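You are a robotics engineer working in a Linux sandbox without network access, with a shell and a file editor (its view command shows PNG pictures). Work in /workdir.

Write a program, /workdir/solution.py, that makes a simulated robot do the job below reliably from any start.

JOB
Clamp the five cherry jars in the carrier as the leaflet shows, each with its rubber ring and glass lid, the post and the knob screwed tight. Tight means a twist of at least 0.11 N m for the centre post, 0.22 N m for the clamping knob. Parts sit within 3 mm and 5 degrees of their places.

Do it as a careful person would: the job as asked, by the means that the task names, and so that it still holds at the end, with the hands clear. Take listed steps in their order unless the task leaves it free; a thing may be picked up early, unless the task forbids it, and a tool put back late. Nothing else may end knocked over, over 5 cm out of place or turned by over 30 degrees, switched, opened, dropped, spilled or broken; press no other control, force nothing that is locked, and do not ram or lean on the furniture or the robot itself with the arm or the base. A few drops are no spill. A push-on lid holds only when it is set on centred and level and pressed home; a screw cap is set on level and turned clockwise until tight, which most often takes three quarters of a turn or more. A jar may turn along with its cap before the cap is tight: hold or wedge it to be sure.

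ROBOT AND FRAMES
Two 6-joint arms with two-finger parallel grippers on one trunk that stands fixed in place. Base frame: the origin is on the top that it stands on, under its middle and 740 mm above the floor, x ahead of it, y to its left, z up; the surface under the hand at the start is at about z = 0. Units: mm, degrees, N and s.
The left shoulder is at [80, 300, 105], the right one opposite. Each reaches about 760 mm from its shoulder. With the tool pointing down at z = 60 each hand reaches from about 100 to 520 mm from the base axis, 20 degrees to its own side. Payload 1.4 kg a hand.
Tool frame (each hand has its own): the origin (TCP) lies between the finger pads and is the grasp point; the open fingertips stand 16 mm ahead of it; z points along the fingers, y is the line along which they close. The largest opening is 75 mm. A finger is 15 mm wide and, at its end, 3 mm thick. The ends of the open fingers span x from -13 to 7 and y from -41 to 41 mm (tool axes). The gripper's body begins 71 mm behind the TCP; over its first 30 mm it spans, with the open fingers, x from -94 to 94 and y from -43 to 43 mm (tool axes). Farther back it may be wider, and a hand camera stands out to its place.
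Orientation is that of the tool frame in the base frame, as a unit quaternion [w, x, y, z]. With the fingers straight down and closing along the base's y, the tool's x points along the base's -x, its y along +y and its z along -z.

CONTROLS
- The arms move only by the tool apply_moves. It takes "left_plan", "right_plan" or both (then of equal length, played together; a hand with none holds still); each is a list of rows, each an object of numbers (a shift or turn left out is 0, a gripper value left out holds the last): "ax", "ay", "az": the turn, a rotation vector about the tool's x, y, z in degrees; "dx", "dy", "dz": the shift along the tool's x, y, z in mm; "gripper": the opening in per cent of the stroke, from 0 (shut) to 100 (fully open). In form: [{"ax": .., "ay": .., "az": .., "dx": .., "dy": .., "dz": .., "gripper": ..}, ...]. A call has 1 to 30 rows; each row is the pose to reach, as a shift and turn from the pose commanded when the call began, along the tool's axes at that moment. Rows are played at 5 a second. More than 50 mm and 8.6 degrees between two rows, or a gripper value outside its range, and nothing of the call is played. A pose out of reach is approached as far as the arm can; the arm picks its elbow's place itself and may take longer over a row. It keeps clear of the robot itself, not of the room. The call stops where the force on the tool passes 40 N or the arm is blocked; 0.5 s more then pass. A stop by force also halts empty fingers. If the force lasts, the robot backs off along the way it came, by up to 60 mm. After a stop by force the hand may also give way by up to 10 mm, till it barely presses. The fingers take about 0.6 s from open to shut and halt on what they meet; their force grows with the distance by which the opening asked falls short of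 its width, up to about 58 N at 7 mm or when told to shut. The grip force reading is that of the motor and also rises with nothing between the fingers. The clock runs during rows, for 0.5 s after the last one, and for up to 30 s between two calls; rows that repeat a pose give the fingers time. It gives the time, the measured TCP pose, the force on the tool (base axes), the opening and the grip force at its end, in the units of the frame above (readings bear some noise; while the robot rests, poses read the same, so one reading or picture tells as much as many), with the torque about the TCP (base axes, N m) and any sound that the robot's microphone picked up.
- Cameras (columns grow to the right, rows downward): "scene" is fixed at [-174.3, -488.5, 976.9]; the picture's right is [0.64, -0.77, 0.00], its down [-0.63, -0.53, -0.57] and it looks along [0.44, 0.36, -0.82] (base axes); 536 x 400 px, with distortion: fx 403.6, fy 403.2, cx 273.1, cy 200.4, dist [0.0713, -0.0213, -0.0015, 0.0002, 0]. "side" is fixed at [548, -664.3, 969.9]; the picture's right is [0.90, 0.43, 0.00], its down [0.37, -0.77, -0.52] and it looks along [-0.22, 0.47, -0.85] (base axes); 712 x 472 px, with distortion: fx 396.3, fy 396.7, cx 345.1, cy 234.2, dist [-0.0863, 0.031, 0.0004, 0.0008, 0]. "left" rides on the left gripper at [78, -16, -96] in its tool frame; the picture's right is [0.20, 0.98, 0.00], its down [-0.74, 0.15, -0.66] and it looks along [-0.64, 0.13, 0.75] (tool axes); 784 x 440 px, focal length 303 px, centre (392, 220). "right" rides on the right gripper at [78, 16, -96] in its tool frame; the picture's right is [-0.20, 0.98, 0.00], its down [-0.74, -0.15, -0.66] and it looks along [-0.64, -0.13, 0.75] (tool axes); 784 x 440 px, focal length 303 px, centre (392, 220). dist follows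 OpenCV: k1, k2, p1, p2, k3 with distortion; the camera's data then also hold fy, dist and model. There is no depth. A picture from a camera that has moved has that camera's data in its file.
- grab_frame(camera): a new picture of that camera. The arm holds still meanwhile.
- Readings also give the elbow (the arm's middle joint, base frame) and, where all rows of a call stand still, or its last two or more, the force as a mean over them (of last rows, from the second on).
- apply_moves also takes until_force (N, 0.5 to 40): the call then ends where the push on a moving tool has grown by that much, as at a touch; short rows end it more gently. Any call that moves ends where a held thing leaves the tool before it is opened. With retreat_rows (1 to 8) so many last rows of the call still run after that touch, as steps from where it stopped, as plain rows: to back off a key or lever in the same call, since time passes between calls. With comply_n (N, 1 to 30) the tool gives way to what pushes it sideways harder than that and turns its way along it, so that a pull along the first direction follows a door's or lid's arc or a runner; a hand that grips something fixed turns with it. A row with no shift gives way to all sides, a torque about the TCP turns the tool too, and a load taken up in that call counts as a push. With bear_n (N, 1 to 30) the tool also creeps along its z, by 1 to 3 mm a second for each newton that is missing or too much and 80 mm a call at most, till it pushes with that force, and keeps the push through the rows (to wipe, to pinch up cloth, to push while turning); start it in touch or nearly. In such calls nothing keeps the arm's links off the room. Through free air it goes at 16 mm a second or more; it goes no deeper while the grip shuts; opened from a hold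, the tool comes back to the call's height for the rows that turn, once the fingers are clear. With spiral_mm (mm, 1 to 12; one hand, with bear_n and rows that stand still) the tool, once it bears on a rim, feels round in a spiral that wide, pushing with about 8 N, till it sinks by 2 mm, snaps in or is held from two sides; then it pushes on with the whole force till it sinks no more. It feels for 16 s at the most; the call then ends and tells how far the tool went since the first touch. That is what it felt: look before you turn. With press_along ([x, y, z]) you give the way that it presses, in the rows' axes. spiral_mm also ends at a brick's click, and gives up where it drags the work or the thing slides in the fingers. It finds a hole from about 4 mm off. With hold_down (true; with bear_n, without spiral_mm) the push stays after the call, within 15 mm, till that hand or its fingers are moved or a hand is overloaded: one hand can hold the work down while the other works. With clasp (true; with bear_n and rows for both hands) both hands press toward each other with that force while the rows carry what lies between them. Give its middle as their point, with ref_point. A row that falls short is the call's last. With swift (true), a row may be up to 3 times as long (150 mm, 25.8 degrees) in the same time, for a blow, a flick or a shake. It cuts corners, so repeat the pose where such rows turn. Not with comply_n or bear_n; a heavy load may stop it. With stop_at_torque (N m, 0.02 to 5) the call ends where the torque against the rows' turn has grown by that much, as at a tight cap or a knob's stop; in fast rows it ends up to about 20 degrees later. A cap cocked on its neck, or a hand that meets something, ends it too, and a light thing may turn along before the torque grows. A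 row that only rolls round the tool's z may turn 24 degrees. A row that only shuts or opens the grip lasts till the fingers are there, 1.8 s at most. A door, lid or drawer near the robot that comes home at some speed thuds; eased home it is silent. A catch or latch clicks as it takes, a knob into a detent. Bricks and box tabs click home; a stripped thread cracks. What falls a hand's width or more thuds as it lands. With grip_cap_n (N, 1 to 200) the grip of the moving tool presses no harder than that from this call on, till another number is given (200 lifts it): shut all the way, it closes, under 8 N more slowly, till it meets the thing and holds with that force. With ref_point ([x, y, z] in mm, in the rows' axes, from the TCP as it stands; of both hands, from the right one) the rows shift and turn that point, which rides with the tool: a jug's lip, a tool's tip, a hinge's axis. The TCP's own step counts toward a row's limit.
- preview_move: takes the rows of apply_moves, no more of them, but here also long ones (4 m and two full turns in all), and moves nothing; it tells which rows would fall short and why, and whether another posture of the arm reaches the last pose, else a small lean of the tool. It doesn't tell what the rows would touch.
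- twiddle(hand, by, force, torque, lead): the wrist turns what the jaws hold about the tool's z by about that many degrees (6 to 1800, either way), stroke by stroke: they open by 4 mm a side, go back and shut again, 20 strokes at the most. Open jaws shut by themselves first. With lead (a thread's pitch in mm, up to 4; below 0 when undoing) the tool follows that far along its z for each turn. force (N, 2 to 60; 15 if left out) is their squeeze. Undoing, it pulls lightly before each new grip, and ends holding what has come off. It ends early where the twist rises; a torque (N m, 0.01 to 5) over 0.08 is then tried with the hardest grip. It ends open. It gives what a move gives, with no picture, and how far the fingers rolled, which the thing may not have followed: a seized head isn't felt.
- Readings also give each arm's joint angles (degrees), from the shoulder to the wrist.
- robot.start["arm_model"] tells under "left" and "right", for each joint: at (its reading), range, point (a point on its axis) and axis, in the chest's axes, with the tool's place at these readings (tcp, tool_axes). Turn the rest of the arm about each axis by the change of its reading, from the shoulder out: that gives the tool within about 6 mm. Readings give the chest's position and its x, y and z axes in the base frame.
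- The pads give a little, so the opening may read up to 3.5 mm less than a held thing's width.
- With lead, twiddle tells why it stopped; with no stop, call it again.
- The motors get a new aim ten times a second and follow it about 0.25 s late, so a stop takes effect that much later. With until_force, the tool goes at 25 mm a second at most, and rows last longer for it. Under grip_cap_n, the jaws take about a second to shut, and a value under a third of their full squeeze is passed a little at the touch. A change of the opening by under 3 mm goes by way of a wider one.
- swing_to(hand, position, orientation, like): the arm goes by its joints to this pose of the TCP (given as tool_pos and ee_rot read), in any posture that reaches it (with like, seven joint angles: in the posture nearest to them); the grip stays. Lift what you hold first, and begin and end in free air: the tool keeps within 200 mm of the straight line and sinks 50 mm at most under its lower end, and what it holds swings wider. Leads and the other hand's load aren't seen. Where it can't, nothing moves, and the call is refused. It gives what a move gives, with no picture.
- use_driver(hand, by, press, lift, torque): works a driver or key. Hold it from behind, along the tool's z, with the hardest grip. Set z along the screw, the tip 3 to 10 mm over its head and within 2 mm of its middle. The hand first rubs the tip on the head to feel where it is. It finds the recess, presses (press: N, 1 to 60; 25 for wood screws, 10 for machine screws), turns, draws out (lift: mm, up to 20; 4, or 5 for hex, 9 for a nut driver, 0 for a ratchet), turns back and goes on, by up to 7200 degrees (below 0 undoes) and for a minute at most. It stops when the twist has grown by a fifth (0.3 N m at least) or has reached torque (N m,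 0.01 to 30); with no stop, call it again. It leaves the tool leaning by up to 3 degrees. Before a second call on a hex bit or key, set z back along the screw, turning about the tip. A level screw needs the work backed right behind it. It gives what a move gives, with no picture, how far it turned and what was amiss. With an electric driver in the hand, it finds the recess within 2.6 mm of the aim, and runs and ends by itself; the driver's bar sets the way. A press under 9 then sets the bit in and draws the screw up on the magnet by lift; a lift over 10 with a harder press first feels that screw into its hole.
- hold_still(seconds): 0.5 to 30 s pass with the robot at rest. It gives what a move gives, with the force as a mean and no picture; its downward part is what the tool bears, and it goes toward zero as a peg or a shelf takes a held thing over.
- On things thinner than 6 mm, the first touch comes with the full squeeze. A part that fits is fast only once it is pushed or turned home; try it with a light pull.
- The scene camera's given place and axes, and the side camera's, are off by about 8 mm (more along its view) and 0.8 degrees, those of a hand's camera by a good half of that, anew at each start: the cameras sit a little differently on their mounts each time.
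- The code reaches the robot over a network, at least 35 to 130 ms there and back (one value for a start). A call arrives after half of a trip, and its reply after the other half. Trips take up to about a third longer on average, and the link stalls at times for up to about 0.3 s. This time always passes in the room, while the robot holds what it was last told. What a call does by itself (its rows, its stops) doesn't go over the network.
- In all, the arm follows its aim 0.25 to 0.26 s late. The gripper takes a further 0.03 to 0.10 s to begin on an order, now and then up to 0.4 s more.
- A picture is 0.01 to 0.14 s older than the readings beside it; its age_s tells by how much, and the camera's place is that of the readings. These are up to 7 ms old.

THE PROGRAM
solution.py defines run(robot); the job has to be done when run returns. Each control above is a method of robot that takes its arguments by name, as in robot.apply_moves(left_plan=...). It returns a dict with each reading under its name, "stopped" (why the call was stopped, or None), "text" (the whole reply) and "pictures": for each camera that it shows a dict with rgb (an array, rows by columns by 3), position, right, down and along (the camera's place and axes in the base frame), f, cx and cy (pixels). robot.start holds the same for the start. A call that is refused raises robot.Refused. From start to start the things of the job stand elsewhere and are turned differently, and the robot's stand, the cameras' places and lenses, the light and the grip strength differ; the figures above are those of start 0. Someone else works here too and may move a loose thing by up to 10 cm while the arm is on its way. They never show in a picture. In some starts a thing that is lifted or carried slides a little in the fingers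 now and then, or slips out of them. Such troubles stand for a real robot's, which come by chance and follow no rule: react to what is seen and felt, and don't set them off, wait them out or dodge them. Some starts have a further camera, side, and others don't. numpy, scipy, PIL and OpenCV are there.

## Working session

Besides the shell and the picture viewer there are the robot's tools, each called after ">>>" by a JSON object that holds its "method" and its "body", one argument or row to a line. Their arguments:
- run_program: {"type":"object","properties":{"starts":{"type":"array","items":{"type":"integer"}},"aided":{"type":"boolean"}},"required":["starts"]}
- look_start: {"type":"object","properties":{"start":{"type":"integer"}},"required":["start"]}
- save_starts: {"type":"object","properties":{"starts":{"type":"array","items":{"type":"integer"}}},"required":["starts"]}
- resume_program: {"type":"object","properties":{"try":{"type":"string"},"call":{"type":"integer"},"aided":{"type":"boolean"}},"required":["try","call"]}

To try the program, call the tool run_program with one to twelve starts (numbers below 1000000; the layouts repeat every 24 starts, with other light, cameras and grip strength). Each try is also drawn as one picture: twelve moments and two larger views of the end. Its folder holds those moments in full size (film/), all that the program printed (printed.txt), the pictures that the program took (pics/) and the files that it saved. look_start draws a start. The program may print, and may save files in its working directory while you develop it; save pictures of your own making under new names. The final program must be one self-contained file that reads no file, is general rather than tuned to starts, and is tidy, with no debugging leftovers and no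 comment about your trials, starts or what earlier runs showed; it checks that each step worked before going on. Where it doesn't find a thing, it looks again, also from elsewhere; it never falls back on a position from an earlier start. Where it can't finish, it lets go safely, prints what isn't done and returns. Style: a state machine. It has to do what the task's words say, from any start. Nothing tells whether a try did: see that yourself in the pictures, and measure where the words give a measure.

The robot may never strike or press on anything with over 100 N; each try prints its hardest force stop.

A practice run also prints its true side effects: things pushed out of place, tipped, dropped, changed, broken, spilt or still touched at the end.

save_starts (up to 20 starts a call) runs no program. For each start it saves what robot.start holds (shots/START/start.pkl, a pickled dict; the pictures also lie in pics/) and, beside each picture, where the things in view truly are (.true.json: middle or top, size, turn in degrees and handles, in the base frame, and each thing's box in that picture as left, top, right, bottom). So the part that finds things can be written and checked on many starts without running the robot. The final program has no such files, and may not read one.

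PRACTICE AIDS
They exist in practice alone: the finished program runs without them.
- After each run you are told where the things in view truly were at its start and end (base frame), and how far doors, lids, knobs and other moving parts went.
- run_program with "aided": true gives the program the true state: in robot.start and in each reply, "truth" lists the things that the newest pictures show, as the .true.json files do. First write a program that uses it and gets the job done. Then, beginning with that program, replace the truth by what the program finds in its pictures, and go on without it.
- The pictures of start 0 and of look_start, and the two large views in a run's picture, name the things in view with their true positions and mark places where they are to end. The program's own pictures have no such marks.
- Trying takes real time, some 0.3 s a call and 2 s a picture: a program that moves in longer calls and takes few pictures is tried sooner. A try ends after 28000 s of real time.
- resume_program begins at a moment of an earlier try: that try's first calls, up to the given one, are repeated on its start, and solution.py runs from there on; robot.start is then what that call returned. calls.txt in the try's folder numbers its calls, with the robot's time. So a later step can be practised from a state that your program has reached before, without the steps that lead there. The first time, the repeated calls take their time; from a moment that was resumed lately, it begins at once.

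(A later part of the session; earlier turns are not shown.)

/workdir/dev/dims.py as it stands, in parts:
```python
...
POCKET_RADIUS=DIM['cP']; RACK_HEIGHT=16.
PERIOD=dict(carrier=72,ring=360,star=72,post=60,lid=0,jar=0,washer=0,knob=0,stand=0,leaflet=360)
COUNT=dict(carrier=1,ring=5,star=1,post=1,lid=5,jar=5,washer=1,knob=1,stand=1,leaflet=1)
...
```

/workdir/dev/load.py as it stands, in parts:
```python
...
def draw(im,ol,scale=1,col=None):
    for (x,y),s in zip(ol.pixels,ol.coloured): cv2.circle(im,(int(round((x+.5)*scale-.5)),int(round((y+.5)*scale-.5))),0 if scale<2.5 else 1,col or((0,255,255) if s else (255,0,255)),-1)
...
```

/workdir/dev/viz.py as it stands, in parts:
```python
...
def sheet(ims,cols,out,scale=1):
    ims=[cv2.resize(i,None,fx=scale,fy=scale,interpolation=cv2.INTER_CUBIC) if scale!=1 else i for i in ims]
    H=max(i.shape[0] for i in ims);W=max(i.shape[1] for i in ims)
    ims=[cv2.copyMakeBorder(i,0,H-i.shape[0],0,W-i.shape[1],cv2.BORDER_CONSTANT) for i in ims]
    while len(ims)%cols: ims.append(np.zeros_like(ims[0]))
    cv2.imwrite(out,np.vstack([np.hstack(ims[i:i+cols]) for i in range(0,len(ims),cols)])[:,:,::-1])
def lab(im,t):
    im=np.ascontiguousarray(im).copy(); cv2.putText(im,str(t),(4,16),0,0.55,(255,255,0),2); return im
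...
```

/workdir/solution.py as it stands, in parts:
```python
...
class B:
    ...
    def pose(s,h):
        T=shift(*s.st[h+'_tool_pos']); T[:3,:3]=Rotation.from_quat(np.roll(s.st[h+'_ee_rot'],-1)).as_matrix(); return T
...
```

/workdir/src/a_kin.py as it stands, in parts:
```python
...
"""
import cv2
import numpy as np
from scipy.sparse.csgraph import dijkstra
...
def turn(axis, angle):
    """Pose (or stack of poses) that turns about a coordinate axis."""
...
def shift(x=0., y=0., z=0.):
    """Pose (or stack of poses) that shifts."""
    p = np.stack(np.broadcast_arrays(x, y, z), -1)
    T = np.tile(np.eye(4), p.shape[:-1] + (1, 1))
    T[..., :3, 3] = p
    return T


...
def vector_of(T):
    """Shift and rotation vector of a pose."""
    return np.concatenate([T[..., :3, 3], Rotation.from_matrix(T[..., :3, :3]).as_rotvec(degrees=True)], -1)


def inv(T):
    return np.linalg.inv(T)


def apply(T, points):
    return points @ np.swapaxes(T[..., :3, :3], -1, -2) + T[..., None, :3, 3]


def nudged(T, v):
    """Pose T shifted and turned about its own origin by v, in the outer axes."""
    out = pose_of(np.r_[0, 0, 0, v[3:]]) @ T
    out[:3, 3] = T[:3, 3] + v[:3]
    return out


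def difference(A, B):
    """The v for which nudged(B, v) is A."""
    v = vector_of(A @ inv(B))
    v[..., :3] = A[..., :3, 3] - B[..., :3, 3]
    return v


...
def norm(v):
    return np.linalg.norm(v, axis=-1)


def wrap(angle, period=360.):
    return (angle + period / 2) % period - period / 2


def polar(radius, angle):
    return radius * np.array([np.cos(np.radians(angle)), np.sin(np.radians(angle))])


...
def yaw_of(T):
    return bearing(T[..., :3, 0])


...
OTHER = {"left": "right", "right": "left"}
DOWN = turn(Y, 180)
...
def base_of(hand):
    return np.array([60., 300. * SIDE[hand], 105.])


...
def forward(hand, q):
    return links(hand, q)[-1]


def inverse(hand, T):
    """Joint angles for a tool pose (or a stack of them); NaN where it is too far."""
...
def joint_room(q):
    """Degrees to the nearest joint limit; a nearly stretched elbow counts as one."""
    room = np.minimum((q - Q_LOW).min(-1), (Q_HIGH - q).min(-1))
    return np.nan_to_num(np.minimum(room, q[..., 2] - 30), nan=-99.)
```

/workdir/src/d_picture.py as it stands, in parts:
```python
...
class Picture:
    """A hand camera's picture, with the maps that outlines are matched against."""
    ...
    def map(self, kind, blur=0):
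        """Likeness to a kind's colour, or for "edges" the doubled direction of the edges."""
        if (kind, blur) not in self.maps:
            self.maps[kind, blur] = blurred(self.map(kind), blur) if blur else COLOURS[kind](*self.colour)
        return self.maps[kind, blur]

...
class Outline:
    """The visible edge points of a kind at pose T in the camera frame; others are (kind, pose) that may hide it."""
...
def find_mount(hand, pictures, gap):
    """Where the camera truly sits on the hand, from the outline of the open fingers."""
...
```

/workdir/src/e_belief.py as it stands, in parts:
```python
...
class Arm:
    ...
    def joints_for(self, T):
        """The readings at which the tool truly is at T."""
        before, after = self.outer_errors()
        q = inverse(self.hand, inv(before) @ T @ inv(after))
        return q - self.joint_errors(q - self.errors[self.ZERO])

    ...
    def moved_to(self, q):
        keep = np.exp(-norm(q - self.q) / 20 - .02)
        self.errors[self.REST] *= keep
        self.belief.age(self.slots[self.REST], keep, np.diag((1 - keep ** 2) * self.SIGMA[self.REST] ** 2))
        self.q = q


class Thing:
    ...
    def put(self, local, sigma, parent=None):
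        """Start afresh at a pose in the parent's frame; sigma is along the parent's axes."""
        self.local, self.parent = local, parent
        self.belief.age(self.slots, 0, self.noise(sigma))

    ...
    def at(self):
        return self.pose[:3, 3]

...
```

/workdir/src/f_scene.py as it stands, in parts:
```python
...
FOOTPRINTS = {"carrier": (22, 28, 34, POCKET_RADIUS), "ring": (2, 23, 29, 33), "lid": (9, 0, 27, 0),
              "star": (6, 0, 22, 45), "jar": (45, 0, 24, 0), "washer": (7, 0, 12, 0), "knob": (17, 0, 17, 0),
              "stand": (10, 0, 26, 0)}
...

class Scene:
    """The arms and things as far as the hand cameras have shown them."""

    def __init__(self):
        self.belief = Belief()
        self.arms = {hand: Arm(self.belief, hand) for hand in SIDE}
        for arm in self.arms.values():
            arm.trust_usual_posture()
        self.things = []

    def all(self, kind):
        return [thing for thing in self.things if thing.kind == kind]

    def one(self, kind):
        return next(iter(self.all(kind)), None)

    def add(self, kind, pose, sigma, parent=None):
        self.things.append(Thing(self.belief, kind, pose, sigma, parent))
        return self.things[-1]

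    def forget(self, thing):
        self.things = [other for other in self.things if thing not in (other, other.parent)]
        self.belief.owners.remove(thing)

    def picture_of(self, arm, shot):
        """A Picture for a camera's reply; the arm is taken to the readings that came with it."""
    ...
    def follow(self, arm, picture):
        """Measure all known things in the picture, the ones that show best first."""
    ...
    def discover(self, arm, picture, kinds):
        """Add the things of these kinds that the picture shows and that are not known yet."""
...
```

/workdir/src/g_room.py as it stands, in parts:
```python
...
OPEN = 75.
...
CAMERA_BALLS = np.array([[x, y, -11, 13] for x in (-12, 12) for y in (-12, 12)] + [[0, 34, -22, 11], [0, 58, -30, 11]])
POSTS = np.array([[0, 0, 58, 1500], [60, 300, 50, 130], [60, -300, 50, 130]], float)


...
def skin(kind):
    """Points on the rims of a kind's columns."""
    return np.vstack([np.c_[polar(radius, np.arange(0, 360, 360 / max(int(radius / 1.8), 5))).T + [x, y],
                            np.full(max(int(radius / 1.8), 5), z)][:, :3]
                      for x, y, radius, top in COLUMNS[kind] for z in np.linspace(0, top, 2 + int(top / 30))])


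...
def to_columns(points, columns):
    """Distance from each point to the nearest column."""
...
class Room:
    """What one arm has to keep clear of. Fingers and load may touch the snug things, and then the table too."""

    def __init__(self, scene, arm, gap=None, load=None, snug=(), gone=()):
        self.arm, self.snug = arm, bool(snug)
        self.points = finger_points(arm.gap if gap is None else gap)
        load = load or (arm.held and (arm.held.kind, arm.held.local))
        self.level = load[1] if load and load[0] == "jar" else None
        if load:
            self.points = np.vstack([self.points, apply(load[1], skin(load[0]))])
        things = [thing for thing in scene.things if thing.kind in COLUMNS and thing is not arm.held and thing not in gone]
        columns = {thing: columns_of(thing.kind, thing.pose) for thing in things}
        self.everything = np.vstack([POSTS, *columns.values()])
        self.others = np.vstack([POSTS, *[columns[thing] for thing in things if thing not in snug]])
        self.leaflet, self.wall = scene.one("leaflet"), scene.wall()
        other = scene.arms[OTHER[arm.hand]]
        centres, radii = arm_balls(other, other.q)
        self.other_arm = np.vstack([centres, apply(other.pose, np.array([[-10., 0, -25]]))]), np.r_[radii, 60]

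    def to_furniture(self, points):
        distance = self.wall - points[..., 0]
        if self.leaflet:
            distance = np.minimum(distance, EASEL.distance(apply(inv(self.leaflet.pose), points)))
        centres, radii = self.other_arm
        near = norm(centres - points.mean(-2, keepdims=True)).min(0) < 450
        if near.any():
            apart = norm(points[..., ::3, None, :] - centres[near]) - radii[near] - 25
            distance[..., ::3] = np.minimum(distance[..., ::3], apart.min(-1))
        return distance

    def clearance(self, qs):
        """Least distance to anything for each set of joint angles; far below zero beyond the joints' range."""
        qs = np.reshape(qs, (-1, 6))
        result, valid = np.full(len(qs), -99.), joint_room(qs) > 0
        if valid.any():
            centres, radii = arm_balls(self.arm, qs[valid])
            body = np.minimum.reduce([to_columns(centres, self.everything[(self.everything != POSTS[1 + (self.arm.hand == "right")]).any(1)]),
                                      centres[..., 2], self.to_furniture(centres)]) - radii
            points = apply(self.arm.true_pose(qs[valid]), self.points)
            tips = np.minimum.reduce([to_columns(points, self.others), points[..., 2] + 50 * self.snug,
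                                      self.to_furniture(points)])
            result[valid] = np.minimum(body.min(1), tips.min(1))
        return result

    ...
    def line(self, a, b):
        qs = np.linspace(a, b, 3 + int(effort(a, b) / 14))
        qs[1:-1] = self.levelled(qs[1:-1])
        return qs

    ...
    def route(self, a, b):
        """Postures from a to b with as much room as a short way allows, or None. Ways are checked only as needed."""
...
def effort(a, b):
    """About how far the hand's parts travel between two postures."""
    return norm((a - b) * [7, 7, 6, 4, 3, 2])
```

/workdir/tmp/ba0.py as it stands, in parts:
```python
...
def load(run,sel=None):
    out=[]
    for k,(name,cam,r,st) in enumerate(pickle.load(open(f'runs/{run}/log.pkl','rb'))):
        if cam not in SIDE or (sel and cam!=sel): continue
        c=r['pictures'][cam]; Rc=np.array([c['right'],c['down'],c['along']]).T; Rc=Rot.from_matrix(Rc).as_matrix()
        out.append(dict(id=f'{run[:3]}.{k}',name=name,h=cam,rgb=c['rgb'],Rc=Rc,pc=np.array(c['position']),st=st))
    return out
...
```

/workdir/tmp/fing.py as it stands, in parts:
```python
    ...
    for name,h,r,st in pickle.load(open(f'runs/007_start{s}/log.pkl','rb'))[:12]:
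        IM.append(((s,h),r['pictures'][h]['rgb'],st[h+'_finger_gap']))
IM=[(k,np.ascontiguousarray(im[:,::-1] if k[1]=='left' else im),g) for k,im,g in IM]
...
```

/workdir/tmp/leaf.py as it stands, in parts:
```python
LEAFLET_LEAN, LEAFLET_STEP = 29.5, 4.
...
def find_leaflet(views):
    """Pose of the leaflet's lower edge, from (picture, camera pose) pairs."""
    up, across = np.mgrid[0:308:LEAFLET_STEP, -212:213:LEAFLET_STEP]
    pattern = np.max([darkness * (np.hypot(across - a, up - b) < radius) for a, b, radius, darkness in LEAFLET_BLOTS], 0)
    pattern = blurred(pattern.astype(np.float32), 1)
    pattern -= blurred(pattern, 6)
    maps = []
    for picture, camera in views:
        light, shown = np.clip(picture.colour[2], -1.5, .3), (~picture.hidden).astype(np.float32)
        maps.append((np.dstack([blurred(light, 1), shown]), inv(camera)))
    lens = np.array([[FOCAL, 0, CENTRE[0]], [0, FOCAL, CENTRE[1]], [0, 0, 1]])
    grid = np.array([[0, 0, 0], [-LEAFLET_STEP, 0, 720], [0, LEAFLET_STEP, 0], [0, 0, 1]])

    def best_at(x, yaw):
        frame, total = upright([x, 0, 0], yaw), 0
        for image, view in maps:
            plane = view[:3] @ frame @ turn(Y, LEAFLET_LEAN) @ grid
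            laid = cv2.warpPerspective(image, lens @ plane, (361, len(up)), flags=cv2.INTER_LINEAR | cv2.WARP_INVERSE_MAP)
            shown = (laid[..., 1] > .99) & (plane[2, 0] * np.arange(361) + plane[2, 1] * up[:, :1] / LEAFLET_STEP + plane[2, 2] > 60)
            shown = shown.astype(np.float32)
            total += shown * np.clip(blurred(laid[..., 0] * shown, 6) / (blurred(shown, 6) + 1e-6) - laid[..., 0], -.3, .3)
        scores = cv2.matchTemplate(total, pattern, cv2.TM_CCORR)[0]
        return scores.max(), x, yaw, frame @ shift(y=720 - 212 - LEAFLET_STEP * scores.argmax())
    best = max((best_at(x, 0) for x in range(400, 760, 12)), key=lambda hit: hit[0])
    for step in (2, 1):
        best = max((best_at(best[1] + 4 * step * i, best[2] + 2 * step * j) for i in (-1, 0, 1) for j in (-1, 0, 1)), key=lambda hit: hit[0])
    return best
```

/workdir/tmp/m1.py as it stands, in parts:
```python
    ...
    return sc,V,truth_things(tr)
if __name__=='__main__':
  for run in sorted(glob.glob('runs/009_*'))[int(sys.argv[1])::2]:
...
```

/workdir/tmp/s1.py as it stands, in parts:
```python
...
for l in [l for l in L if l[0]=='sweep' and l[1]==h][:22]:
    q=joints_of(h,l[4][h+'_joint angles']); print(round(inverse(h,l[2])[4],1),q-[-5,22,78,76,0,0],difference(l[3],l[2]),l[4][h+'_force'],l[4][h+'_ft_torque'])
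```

View /workdir/tmp/a.png

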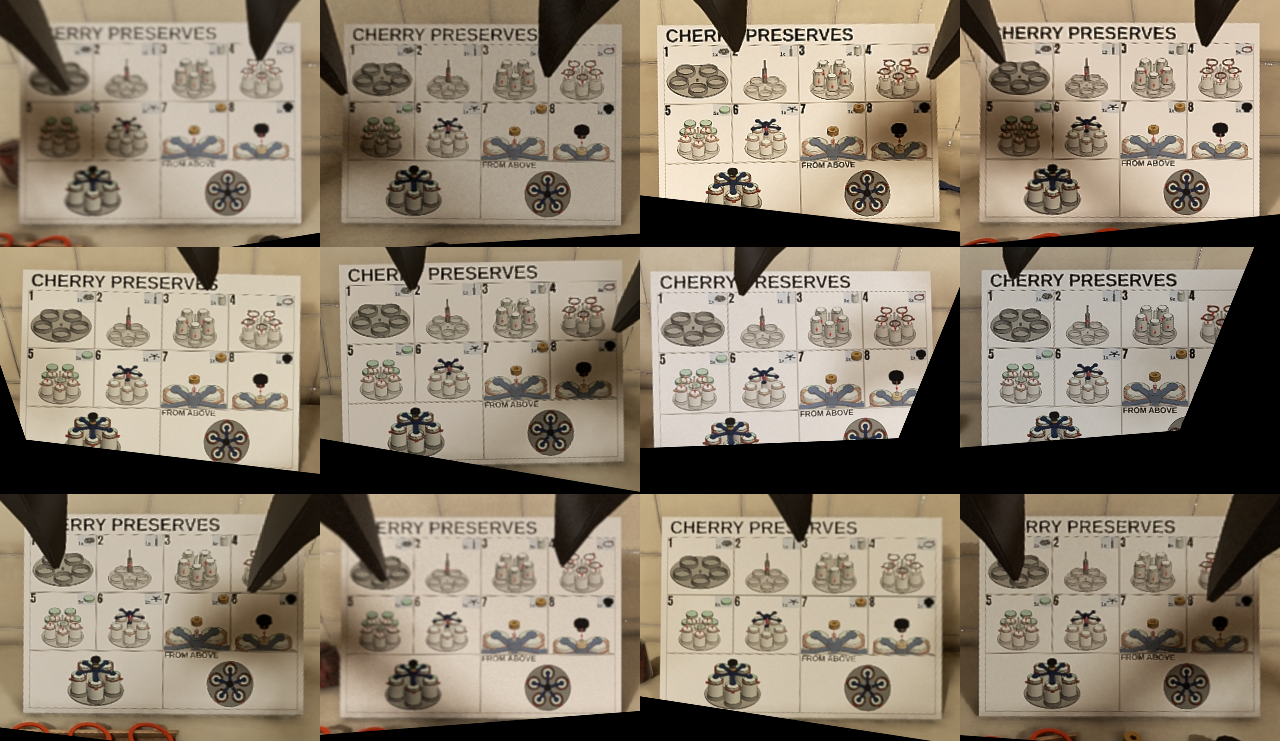

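```bash
cd /workdir && cat >> dev/dims.py <<'E'
FIVE = np.arange(5) * 72.
COLUMNS = {"carrier": [(0, 0, 104, 6), (0, 0, 3.5, 16)] + [(*polar(POCKET_RADIUS, a), 32.5, 22) for a in FIVE],
           "jar": [(0, 0, 28, 66), (0, 0, 22.5, 75)],
           "ring": [(0, 0, 28.5, 3), (32, 0, 7.5, 3)],
           "lid": [(0, 0, 28.5, 13)],
           "star": [(0, 0, 13.5, 24)] + [(*polar(r, a), width, 6.5) for a in FIVE for r, width in ((24, 7), (36, 7), (48, 7), (66, 11.5))],
           "washer": [(0, 0, 12, 10)],
           "knob": [(0, 0, 18.5, 23)],
           "stand": [(0, 0, 28, 8), (0, 0, 19, 28)],
           "post": [(0, 0, 9.5, 88), (0, 0, 5, 135)]}
E
python - <<'E'
p='/workdir/src/g_room.py'; s=open(p).read()
s=s.replace('''POSTS = np.array([[0, 0, 58, 1500], [60, 300, 50, 130], [60, -300, 50, 130]], float)
''','''MAST = [0, 0, 58, 1500]
''')
s=s.replace('''    return np.vstack([np.c_[polar(radius, np.arange(0, 360, 360 / max(int(radius / 1.8), 5))).T + [x, y],
                            np.full(max(int(radius / 1.8), 5), z)][:, :3]
                      for x, y, radius, top in COLUMNS[kind] for z in np.linspace(0, top, 2 + int(top / 30))])
''','''    return np.array([[*(polar(radius, angle) + [x, y]), z] for x, y, radius, top in COLUMNS[kind]
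                     for angle in np.linspace(0, 360, 3 + int(radius / 2.5), endpoint=False)
                     for z in np.linspace(0, top, 1 + int(top / 30 + .75))])
''')
s=s.replace('''        self.everything = np.vstack([POSTS, *columns.values()])
        self.others = np.vstack([POSTS, *[columns[thing] for thing in things if thing not in snug]])
        self.leaflet, self.wall = scene.one("leaflet"), scene.wall()
        other = scene.arms[OTHER[arm.hand]]
''','''        other = scene.arms[OTHER[arm.hand]]
        fixed = np.vstack([MAST, [*base_of(other.hand)[:2], 55, 140], scene.rack])
        self.everything = np.vstack([fixed, *columns.values()])
        self.others = np.vstack([fixed[:2] if snug else fixed, [*base_of(arm.hand)[:2], 45, 130],
                                 *[columns[thing] for thing in things if thing not in snug]])
        self.leaflet, self.wall = scene.leaflet, scene.wall()
''')
s=s.replace('''        if self.leaflet:
            distance = np.minimum(distance, EASEL.distance(apply(inv(self.leaflet.pose), points)))
''','''        if self.leaflet is not None:
            distance = np.minimum(distance, to_easel(self.leaflet, points))
''')
s=s.replace('''            body = np.minimum.reduce([to_columns(centres, self.everything[(self.everything != POSTS[1 + (self.arm.hand == "right")]).any(1)]),
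                                      centres[..., 2], self.to_furniture(centres)]) - radii
''','''            body = np.minimum.reduce([to_columns(centres, self.everything), centres[..., 2],
                                      self.to_furniture(centres)]) - radii
''')
open(p,'w').write(s)
p='/workdir/src/f_scene.py'; s=open(p).read()
leaf=open('/workdir/tmp/leaf.py').read()
leaf=leaf.replace("return scores.max(), x, yaw,","return scores.max() * (1 - .01 * abs(yaw)), x, yaw,").replace("    return best\n","    return best[3]\n")
leaf+='''

def to_easel(leaflet, points):
    """Distance, or a little less, from points to the wedge that the leaflet stands as."""
    x, y, z = np.moveaxis(apply(inv(leaflet), points), -1, 0)
    sine, cosine = polar(1, LEAFLET_LEAN)[::-1]
    return np.maximum.reduce([z * sine - x * cosine - 4, np.abs(y) - 216, z - 275, x - 260])


'''
s=s.replace("class Scene:",leaf+"class Scene:")
s=s.replace('''        self.things = []

''','''        self.things, self.leaflet, self.rack = [], None, np.zeros((0, 4))

    def wall(self):
        """How far ahead there is room for certain."""
        return max([690.] + [thing.at[0] + 45 for thing in self.things])

''',1)
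open(p,'w').write(s)
E
cat > src/h_body.py <<'E'


# ---------------------------------------------------------------- moving

ROW_KEYS = ("dx", "dy", "dz", "ax", "ay", "az")


class Trouble(Exception):
    """A step did not go as planned."""


def paced(hand, qs, steps):
    """Rows along a run of postures, each at most its step (mm) long, with a gentle start and end."""
    poses = forward(hand, qs)
    moves = vector_of(inv(poses[:-1]) @ poses[1:])
    steps = np.broadcast_to(steps, len(qs))
    lengths = np.maximum(norm(moves[:, :3]), 5.6 * norm(moves[:, 3:])) / np.minimum(steps[:-1], steps[1:])
    along = np.r_[0, np.cumsum(lengths + 1e-6)]
    weights = np.ones(int(along[-1]) + 2)
    weights[[0, -1]] = .5
    stops = np.cumsum(weights) / weights.sum() * along[-1]
    return np.stack([np.interp(stops, along, joint) for joint in qs.T], 1)


class Body:
    """The robot's controls, in terms of where the tools truly are."""

    def __init__(self, robot, scene):
        self.robot, self.scene = robot, scene
        self.take(robot.start)

    def take(self, reply):
        self.reply = reply
        for hand, arm in self.scene.arms.items():
            read = shift(*reply[hand + "_tool_pos"])
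            read[:3, :3] = Rotation.from_quat(np.roll(reply[hand + "_ee_rot"], -1)).as_matrix()
            arm.moved_to(inverse(hand, read))
            arm.gap = reply[hand + "_finger_gap"]
        return reply

    def play(self, arm, qs, gap=None, **options):
        """One row for each posture. Rows count from the measured pose, which takes out any lasting lag."""
        if not np.isfinite(qs).all():
            raise Trouble("a pose is out of reach")
        aim = forward(arm.hand, arm.q)
        for start in range(0, len(qs), 30):
            poses = forward(arm.hand, qs[start:start + 30])
            rows = [dict(zip(ROW_KEYS, map(float, step))) for step in vector_of(inv(aim) @ poses)]
            if gap is not None:
                rows = [dict(row, gripper=min(100 * gap / OPEN, 100.)) for row in rows]
            if self.take(self.robot.apply_moves(**{arm.hand + "_plan": rows}, **options))["stopped"]:
                return False
            aim = poses[-1]
        return True

    def glide(self, arm, pose, step=15., **options):
        """Move the tool in a straight line."""
        start = arm.pose
        way = difference(pose, start)
        qs = arm.joints_for(np.array([nudged(start, part * way) for part in np.linspace(0, 1, 9)]))
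        if not np.isfinite(qs).all():
            raise Trouble("a pose is out of reach")
        rows = paced(arm.hand, qs, step)
        return self.play(arm, np.vstack([rows, rows[-1]]), **options)

    def settle(self, arm, pose, within, tries=4):
        """Correct the tool's pose till the readings put it within so many mm of the one asked for."""
        for _ in range(tries):
            error = difference(pose, arm.pose)
            if max(norm(error[:2]), abs(error[2]) / 2, norm(error[3:]) / 1.5) < within:
                return True
            if not self.glide(arm, pose):
                break
        return False

    def travel(self, arm, goal, short=0., gap=None):
        """Go to a posture by a clear way, or stop so far short of it."""
        room = Room(self.scene, arm, gap=max(gap or 0, arm.gap))
        qs = room.route(arm.q, goal)
        if qs is None:
            raise Trouble("no clear way")
        if short:
            left = norm(forward(arm.hand, qs)[:, :3, 3] - forward(arm.hand, goal)[:3, 3]) + effort(qs, goal) / 4
            qs = qs[:max(np.argmax(left < 1.25 * short), 1)]
        if len(qs) > 1:
            rows = paced(arm.hand, qs, np.clip(room.clearance(qs), 10, 30 if arm.held else 42))
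            if not self.play(arm, np.vstack([rows, rows[-1]]), gap):
                raise Trouble("the arm was stopped on its way")

    def grip(self, arm, gap, force=200.):
        self.play(arm, np.tile(arm.q, (2, 1)), gap, grip_cap_n=force)

    def shoot(self, arm):
        return self.robot.grab_frame(camera=arm.hand)["pictures"][arm.hand]
E
cat > src/i_grasp.py <<'E'


# ---------------------------------------------------------------- choosing grasps

class Grip(NamedTuple):
    width: float    # of the part between the pads
    tip: float      # height of the lowest fingertip over the part's underside
    depth: float    # where along the fingers the part's axis crosses the pads
    force: float
    over: float     # height of the hand above its grasp before it comes down
    lift: float     # straight up after the grasp
    hover: float    # height of the part above its place while it is lined up


GRIPS = {"post": Grip(16.5, 60, 3, 200, 25, 38, 18),
         "jar": Grip(56, 36, 4, 40, 48, 25, 23),
         "ring": Grip(57, -1.5, 12.5, 2, 25, 20, 16),
         "lid": Grip(56.6, 2.5, 11, 25, 28, 20, 9),
         "star": Grip(26.8, 8, 8, 40, 32, 20, 60),
         "washer": Grip(24, 2, 11.5, 25, 28, 20, 36),
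         "knob": Grip(35.5, 10, 8, 40, 30, 20, 26)}
PITCHES = np.array([-20., -10, 0, 8, 16, 24, 31, 38, 45, 52])


def grasp_of(kind, yaw, pitch):
    """Tool pose in a part's frame: the pads stay upright while the hand leans forward by pitch."""
    grip, (cosine, sine) = GRIPS[kind], polar(1, pitch)
    ahead = .06 * pitch
    height = grip.tip + (16 - grip.depth) * cosine + np.maximum((7 - ahead) * sine, (-4.4 - ahead) * sine)
    return shift(z=height) @ turn(Z, yaw) @ turn(Y, -pitch) @ DOWN @ shift(-ahead, 0, -grip.depth)


def grasp_yaws(kind):
    if kind == "post":
        return np.arange(0, 360, 60.)
    if kind == "knob":
        return np.arange(0, 360, 15.)
    yaws = np.arange(0, 360, 7.2)
    return yaws[np.abs(np.abs(wrap(yaws, 180)) - 47) < 14] if kind == "ring" else yaws


def merit(room, tools, heights):
    """How well the arm fits at each tool pose and so far above it; below zero it does not."""
    qs = room.arm.joints_for(shift(z=np.array(heights, float))[:, None] @ tools)
    slack = joint_room(qs).min(0)
    result = np.full(len(tools), -1.)
    reached = slack > 1.5
    if reached.any():
        clear = room.clearance(qs[:, reached]).reshape(len(heights), -1).min(0)
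        result[reached] = np.where(clear > 1.5, (1 - np.exp(-clear / 8)) * (1 - np.exp(-slack[reached] / 4)), -1)
    return result


def approach_gap(kind):
    return min(GRIPS[kind].width + 24, OPEN)


def release_gap(kind):
    return GRIPS[kind].width + 9


def pick_merits(scene, arm, thing, yaws, pitches):
    grip = GRIPS[thing.kind]
    room = Room(scene, arm, approach_gap(thing.kind), snug=[thing, thing.parent], gone=[thing])
    return merit(room, thing.pose @ grasp_of(thing.kind, yaws, pitches), (0, grip.lift, grip.over))


def place_merits(scene, arm, thing, tools, snug):
    room = Room(scene, arm, release_gap(thing.kind), snug=snug, gone=[thing], empty=True)
    return merit(room, tools, (0, GRIPS[thing.kind].hover / 2, GRIPS[thing.kind].hover + 2))
E
python - <<'E'
p='/workdir/src/a_kin.py'; s=open(p).read()
s=s.replace("import cv2\n","from typing import NamedTuple\n\nimport cv2\n")
open(p,'w').write(s)
p='/workdir/src/g_room.py'; s=open(p).read()
s=s.replace("gap=None, load=None, snug=(), gone=()):","gap=None, snug=(), gone=(), empty=False):")
s=s.replace('''        load = load or (arm.held and (arm.held.kind, arm.held.local))
        self.level = load[1] if load and load[0] == "jar" else None
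        if load:
            self.points = np.vstack([self.points, apply(load[1], skin(load[0]))])
''','''        load = None if empty else arm.held
        self.level = load.local if load and load.kind == "jar" else None
        if load:
            self.points = np.vstack([self.points, apply(load.local, skin(load.kind))])
''')
open(p,'w').write(s)
E
cat > dev/hook.py <<'E'


# ================= DEV HOOKS =================
import pickle, time, os, io
np.set_printoptions(precision=2, suppress=True, linewidth=170)
class _P(pickle.Pickler):
    def persistent_id(s, o):
        if isinstance(o, type) and o.__name__ in ('Scene','Belief','Arm','Thing','Body','Job','Plan','Place','Grip','Spot') : return o.__name__
        if isinstance(o, Counted): return 'ROBOT'
class _U(pickle.Unpickler):
    def persistent_load(s, n): return globals().get(n)
def dump(o, f):
    with open(f, 'wb') as h: _P(h).dump(o)
def undump(f): return _U(open(f, 'rb')).load()
class Counted:
    def __init__(s, r, n=0): s.r = r; s.n = n; s.start = r.start; s.Refused = r.Refused; s.last = r.start; s.log = []; s.truth = r.start.get('truth')
    def __getattr__(s, k):
        f = getattr(s.r, k)
        def g(**kw):
            out = f(**kw); s.n += 1
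            if k != 'grab_frame': s.last = out
            s.truth = out.get('truth') or s.truth
            s.log.append((s.n, k, kw, {a: b for a, b in out.items() if a != 'pictures'}))
            return out
        return g
E
cat > dev/build.py <<'E'
import sys,glob
parts=sorted(glob.glob('/workdir/src/*.py'))
parts.insert(2,'/workdir/dev/dims.py') if not glob.glob('/workdir/src/c_*.py') else None
parts+=['/workdir/'+a for a in sys.argv[1:]]
s=''.join(open(p).read().rstrip('\n')+'\n' for p in parts)
compile(s,'solution.py','exec'); open('/workdir/solution.py','w').write(s); print(len(s.splitlines()),'lines')
E
sed -i "s#for _f in (.*): exec#for _f in sorted(glob.glob('src/[ab]_*.py'))+['dev/dims.py']+sorted(glob.glob('src/[c-z]_*.py'))+['dev/viz.py','dev/hook.py']: exec#" dev/load.py
cat > dev/e1.py <<'E'
SV=[(25,-12,78,70,0,0),(22,0,95,80,-45,90),(0,15,75,82,-45,90),(-6,-16,104,83,10,85),(-30,8,85,82,-45,90),(-58,-3,95,83,-42,90),(-88,12,72,82,-40,105),(-45,-18,104,83,-10,-85),(-6,15,78,81,44,-105)]
M={'right':np.ones(6),'left':np.array([-1,1,1,1,-1,-1])}
PARK=np.array([-45,-15,80,70,0,0.])
def sweep(b,arm,q):
    rows=paced(arm.hand,np.linspace(arm.q,q,20),44); b.play(arm,np.vstack([rows,rows[-1]]))
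def survey(b):
    sc=b.scene; shots=[]
    for h,arm in sc.arms.items():
        sweep(b,arm,np.array([arm.q[0],-5,72,70,0,0])); sweep(b,arm,M[h]*PARK)
    for h,arm in sc.arms.items():
        for q in SV: sweep(b,arm,M[h]*q); shots.append((arm,b.shoot(arm)))
        sweep(b,arm,M[h]*PARK)
        pics=[Picture(s['rgb']) for a,s in shots if a is arm]; arm.tints=[p.tint for p in pics]; arm.mount=find_mount(h,pics,arm.gap)
    for arm,s in shots:
        pic=sc.picture_of(arm,s); sc.follow(arm,pic); sc.discover(arm,pic,FOOTPRINTS)
    for t in sc.things: t.misses=0
    views=[]
    for arm,s in shots:
        pic=sc.picture_of(arm,s); sc.follow(arm,pic); views.append((pic,arm.pose@arm.mount))
    sc.leaflet=find_leaflet(views)
    for k in FOOTPRINTS:
        for t in sorted(sc.all(k),key=lambda t:t.misses-t.sightings)[COUNT[k]:]: sc.forget(t)
    sc.add('post',np.eye(4),[.7,.7,2,1,1,17],sc.one('stand'))
    b.take(b.reply)
def look(b,arm,tag=''):
    s=b.shoot(arm); dump((b.scene,arm.hand,s,tag),f'look{b.robot.n:04d}.pkl')
    pic=b.scene.picture_of(arm,s); b.scene.follow(arm,pic); return pic
def say(b,arm,tag):
    r=b.reply; h=arm.hand
    print(b.robot.n,tag,'p',arm.pose[:3,3],'F',r[h+'_force'],'T',r[h+'_ft_torque'],'gap',r[h+'_finger_gap'],r[h+'_gripper_force'],r['stopped'] or '')
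def extra(r):
    print('   TEXT:',' | '.join(l for l in r['text'].split('\n') if not l.startswith(('left_','right_','chest','time'))))
def pick(b,arm,thing,target,snug,pitches=PITCHES,yaws=None,free=True,go=True):
    sc=b.scene; k=thing.kind; g=GRIPS[k]
    yaws=grasp_yaws(k) if yaws is None else yaws
    Y_,P_=[a.ravel() for a in np.meshgrid(yaws,pitches)]
    m=pick_merits(sc,arm,thing,Y_,P_).reshape(len(pitches),-1)
    if free:
        Y2,P2=[a.ravel() for a in np.meshgrid(np.arange(0,360,7.2),pitches)]
        m2=place_merits(sc,arm,thing,target@grasp_of(k,Y2,P2),snug).reshape(len(pitches),-1).max(1,keepdims=True)
    else: m2=place_merits(sc,arm,thing,target@grasp_of(k,Y_,P_),snug).reshape(len(pitches),-1)
    tot=np.where(np.minimum(m,m2)>0,m*m2*(1-np.abs(pitches)[:,None]/200),-1).ravel(); i=tot.argmax()
    print('grasp',k,thing.at,'yaw',Y_[i],'pitch',P_[i],'merit',tot[i]); assert tot[i]>0
    G=grasp_of(k,Y_[i],P_[i]); over=lambda:shift(z=g.over)@thing.pose@G
    b.travel(arm,arm.joints_for(over()),90,approach_gap(k)); look(b,arm,'approach'); print(' seen',thing.seen,thing.at)
    if k=='post':
        i=np.argmin(np.abs(wrap(yaw_of(thing.pose)+yaws-Y_[i]-yaw0))) if 0 else i
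    b.travel(arm,arm.joints_for(over()),0,approach_gap(k)); look(b,arm,'over'); print(' seen',thing.seen,thing.at,yaw_of(thing.pose))
    b.glide(arm,thing.pose@G); b.settle(arm,thing.pose@G,.8); say(b,arm,'at grasp'); look(b,arm,'at grasp'); print(' miss',difference(thing.pose@G,arm.pose))
    b.settle(arm,thing.pose@G,.8)
    if go: close(b,arm,thing)
def close(b,arm,thing,force=None):
    g=GRIPS[thing.kind]
    b.grip(arm,0,force or g.force); say(b,arm,'shut')
    local=inv(arm.pose)@thing.pose; local[1,3]*=.2
    thing.put(local,[1.2,.7,1.2,1,2,2*bool(PERIOD[thing.kind])],arm); arm.held=thing
    b.glide(arm,shift(z=g.lift)@arm.pose,8); say(b,arm,'lifted'); look(b,arm,'lifted'); print(' held',thing.seen,difference(thing.local,local))
def hover(b,arm,place,snug,free=True):
    sc=b.scene; thing=arm.held; g=GRIPS[thing.kind]
    yaws=np.arange(0,360,5.) if free else np.zeros(1)
    m=place_merits(sc,arm,thing,place()@turn(Z,yaws)@inv(thing.local),snug); yaw=yaws[m.argmax()]; print('place yaw',yaw,m.max())
    goal=lambda h=0:shift(z=h)@place()@turn(Z,yaw)@inv(thing.local)
    b.travel(arm,arm.joints_for(goal(g.hover+2)),90); look(b,arm,'near')
    b.travel(arm,arm.joints_for(goal(g.hover+2)))
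    for i in range(3):
        look(b,arm,'hover'); e=difference(goal(g.hover),arm.pose); print(' hover',thing.seen,[s.seen for s in snug],e)
        if i and norm(e[:2])<.5: break
        b.settle(arm,goal(g.hover),.4)
    return goal
def release(b,arm,parent,rise=30):
    thing=arm.held; b.grip(arm,release_gap(thing.kind)); say(b,arm,'open')
    thing.put(inv(parent.pose)@thing.pose,[1.5,1.5,1.5,2,2,3*bool(PERIOD[thing.kind])],parent); arm.held=None
    b.glide(arm,shift(z=rise)@arm.pose,10); look(b,arm,'released'); print(' released',thing.seen,vector_of(thing.local))
def save(b,name): dump((b.scene,b.robot.n),name+'.pkl'); print('CHECKPOINT',name,b.robot.n)
def restore(robot,f):
    sc,n=undump('/workdir/runs/'+f); return Body(Counted(robot,n),sc)
def guard(f):
    def run(robot):
        global BODY
        try: f(robot)
        finally: pickle.dump(BODY.robot.log,open('log.pkl','wb'))
    return run
E
cat > dev/x.py <<'E'
@guard
def run(robot):
    global BODY
    BODY=b=Body(Counted(robot),Scene()); survey(b); sc=b.scene; save(b,'survey')
    for t in sc.things: print(t.kind,t.at,end=';')
    arm=sc.arms['right']; post,car=sc.one('post'),sc.one('carrier')
    place=lambda:car.pose@shift(z=6)
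    pick(b,arm,post,place(),[car],pitches=np.array([0.]))
    save(b,'post_held')
    goal=hover(b,arm,place,[car]); save(b,'post_hover')
E
python dev/build.py dev/hook.py dev/e1.py dev/x.py
```

```text
1364 lines
```

>>> {"method": "run_program", "body": {
  "starts": [0],
  "aided": true
}}

```text
start 0: the program ran to its end; ended at 136 s after 71 calls; force stops 0; side effects: pj post is still touched; picture: runs/010_start0/film.png
truly, at the start (base frame, mm): jar carrier middle [302.0, -48.0, 11.0], turned -80.0 degrees; cherry jar middle [366.0, 282.0, 38.0], turned 0.0 degrees; rubber ring middle [513.0, 394.0, 18.0], turned 176.0 degrees; glass lid middle [184.0, -499.0, 7.0], turned 73.0 degrees; cherry jar middle [248.0, 194.0, 38.0], turned 130.0 degrees; rubber ring middle [507.0, 314.0, 18.0], turned 176.0 degrees; glass lid middle [162.0, -372.0, 7.0], turned -24.0 degrees; cherry jar middle [692.0, 243.0, 38.0], turned -174.0 degrees; rubber ring middle [501.0, 234.0, 18.0], turned 176.0 degrees; glass lid middle [648.0, -426.0, 7.0], turned 36.0 degrees; cherry jar middle [180.0, 327.0, 38.0], turned -131.0 degrees; rubber ring middle [496.0, 154.0, 18.0], turned 176.0 degrees; glass lid middle [150.0, -226.0, 7.0], turned 71.0 degrees; cherry jar middle [196.0, 428.0, 38.0], turned 43.0 degrees; rubber ring middle [490.0, 75.0, 18.0], turned 176.0 degrees; glass lid middle [275.0, -353.0, 7.0], turned -73.0 degrees
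truly, at the end (base frame, mm): jar carrier middle [302.0, -48.0, 11.0], turned -80.0 degrees; cherry jar middle [366.0, 282.0, 38.0], turned 0.0 degrees; rubber ring middle [513.0, 394.0, 18.0], turned 176.0 degrees; glass lid middle [184.0, -499.0, 7.0], turned 73.0 degrees; cherry jar middle [248.0, 194.0, 38.0], turned 130.0 degrees; rubber ring middle [507.0, 314.0, 18.0], turned 176.0 degrees; glass lid middle [162.0, -372.0, 7.0], turned -24.0 degrees; cherry jar middle [692.0, 243.0, 38.0], turned -174.0 degrees; rubber ring middle [501.0, 234.0, 18.0], turned 176.0 degrees; glass lid middle [648.0, -426.0, 7.0], turned 36.0 degrees; cherry jar middle [180.0, 327.0, 38.0], turned -131.0 degrees; rubber ring middle [496.0, 154.0, 18.0], turned 176.0 degrees; glass lid middle [150.0, -226.0, 7.0], turned 71.0 degrees; cherry jar middle [196.0, 428.0, 38.0], turned 43.0 degrees; rubber ring middle [490.0, 75.0, 18.0], turned 176.0 degrees; glass lid middle [275.0, -353.0, 7.0], turned -73.0 degrees
CHECKPOINT survey 44
ring [520.01 393.97  16.01];jar [368.48 282.51   0.17];ring [508.34 233.74  15.99];ring [496.79  73.25  15.95];jar [196.4  430.02  -0.09];jar [697.09 242.14   0.05];jar [181.88 326.97   0.01];washer [ 351.82 -288.98   -0.02];ring [502.55 153.59  15.95];ring [536.9  266.86  15.99];lid [ 276.91 -355.49    0.11];lid [ 186.44 -500.97   -0.04];lid [ 650.74 -428.85    0.05];star [ 470.41 -346.6     0.06];stand [ 415.69 -493.92   -0.18];carrier [303.32 -50.17  -0.33];knob [ 502.11 -218.77   -0.01];lid [ 165.24 -374.51    0.25];lid [ 151.72 -229.23    0.  ];jar [249.53 193.68   0.05];post [ 415.69 -493.92   -0.18];grasp post [ 415.69 -493.92   -0.18] yaw 240.0 pitch 0.0 merit 0.9406175708077114
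 seen True [ 415.68 -493.81    2.61]
 seen True [ 415.68 -493.53   -0.53] -14.681400048382503
49 at grasp p [ 416.13 -492.93   75.82] F [-0.4, 0.2, 1.9] T [0.01, 0.01, 0.0] gap 41.0 0.0 
 miss [ 1.13 -0.12  0.14  0.28 -0.26  0.23]
52 shut p [ 416.98 -492.75   74.54] F [-2.7, 1.4, 0.4] T [-0.01, 0.05, -0.04] gap 20.2 58.1 
53 lifted p [ 418.1  -492.93  110.64] F [-0.8, 1.5, -3.2] T [-0.03, -0.02, 0.01] gap 20.2 58.0 
 held True [-1.54 -0.28 -3.79  1.14 -3.7  -0.57]
CHECKPOINT post_held 54
place yaw 60.0 0.9954018200272057
 hover True [False] [-0.94 -0.67 -1.2  -0.46  0.18 -0.27]
 hover True [True] [ 0.3  -0.61  0.15  0.22 -0.05  0.09]
 hover True [True] [ 0.97  0.4  -1.17  0.09  0.21  0.02]
CHECKPOINT post_hover 71
```

```bash
cd /workdir && cat > dev/show.py <<'E'
exec(open('dev/load.py').read())
def replay(f,scale=1,box=(0,0,784,440),do=True,raw=False):
    sc,h,s,tag=undump(f)[:4]; arm=sc.arms[h]; pic=sc.picture_of(arm,s)
    if do: sc.follow(arm,pic)
    x0,y0,x1,y1=box; im=cv2.resize(s['rgb'],None,fx=scale,fy=scale,interpolation=cv2.INTER_CUBIC)
    view=inv(arm.pose@arm.mount)
    for t in sc.things*(not raw):
        T=view@t.pose
        if T[2,3]<-50 or norm(T[:3,3])>500: continue
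        o=Outline(pic,t.kind,T,[(u.kind,view@u.pose) for u in sc.things if u is not t and norm(u.at-t.at)<150])
        if len(o.points): draw(im,o,scale,(0,255,255) if t.seen else (255,0,255))
    return lab(im[int(y0*scale):int(y1*scale),int(x0*scale):int(x1*scale)],f'{f[-8:-4]} {tag}')
if __name__=='__main__':
    run=glob.glob(f'runs/{sys.argv[1]}*')[0]; fs=sorted(glob.glob(run+'/look*.pkl'))
    a=sys.argv[2]; raw='r' in a; a=a.strip('r')
    if '-' in a: lo,hi=map(int,a.split('-')); fs=[f for f in fs if lo<=int(f[-8:-4])<=hi]
    elif a!='all': fs=[f for f in fs if int(f[-8:-4]) in map(int,a.split(','))]
    scale=float(sys.argv[3]) if len(sys.argv)>3 else 1; box=eval(sys.argv[4]) if len(sys.argv)>4 else (150,0,650,400)
    sheet([replay(f,scale,box,raw=raw) for f in fs],max(int(1620/((box[2]-box[0])*scale)),1),'tmp/a.png'); print([f[-8:-4] for f in fs])
E
timeout 200 python dev/show.py 010 all; head -5 runs/010_start0/calls.txt | cut -c1-200; tail -3 runs/010_start0/calls.txt | cut -c1-200
```

```text
['0046', '0048', '0050', '0054', '0056', '0058', '0062', '0067']
1 2.2 s apply_moves
2 4.3 s apply_moves
3 6.5 s apply_moves
4 8.7 s apply_moves
5 11.4 s apply_moves
69 133.9 s apply_moves
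70 135.1 s apply_moves
71 136.2 s apply_moves
```

View /workdir/tmp/a.png

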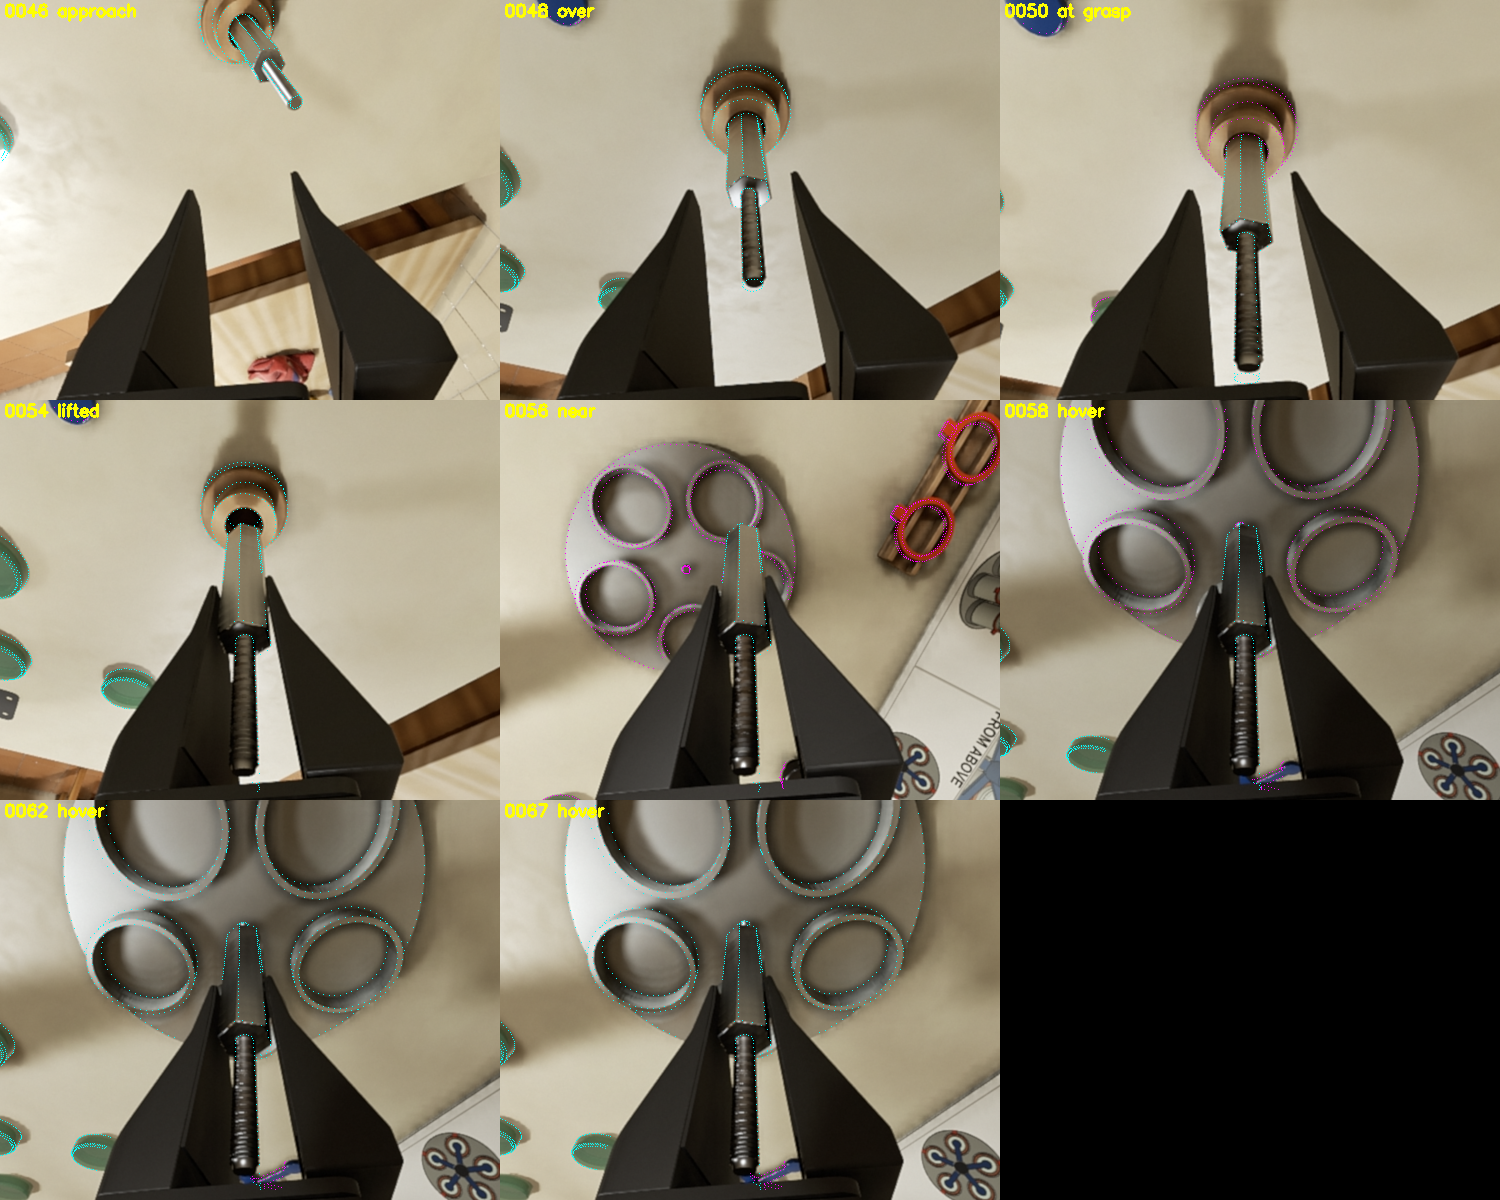

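```bash
cd /workdir && timeout 200 python dev/show.py 010 48,50,54,67r 2.6 "(320,50,475,400)"
```

```text
['0048', '0050', '0054', '0067']
```

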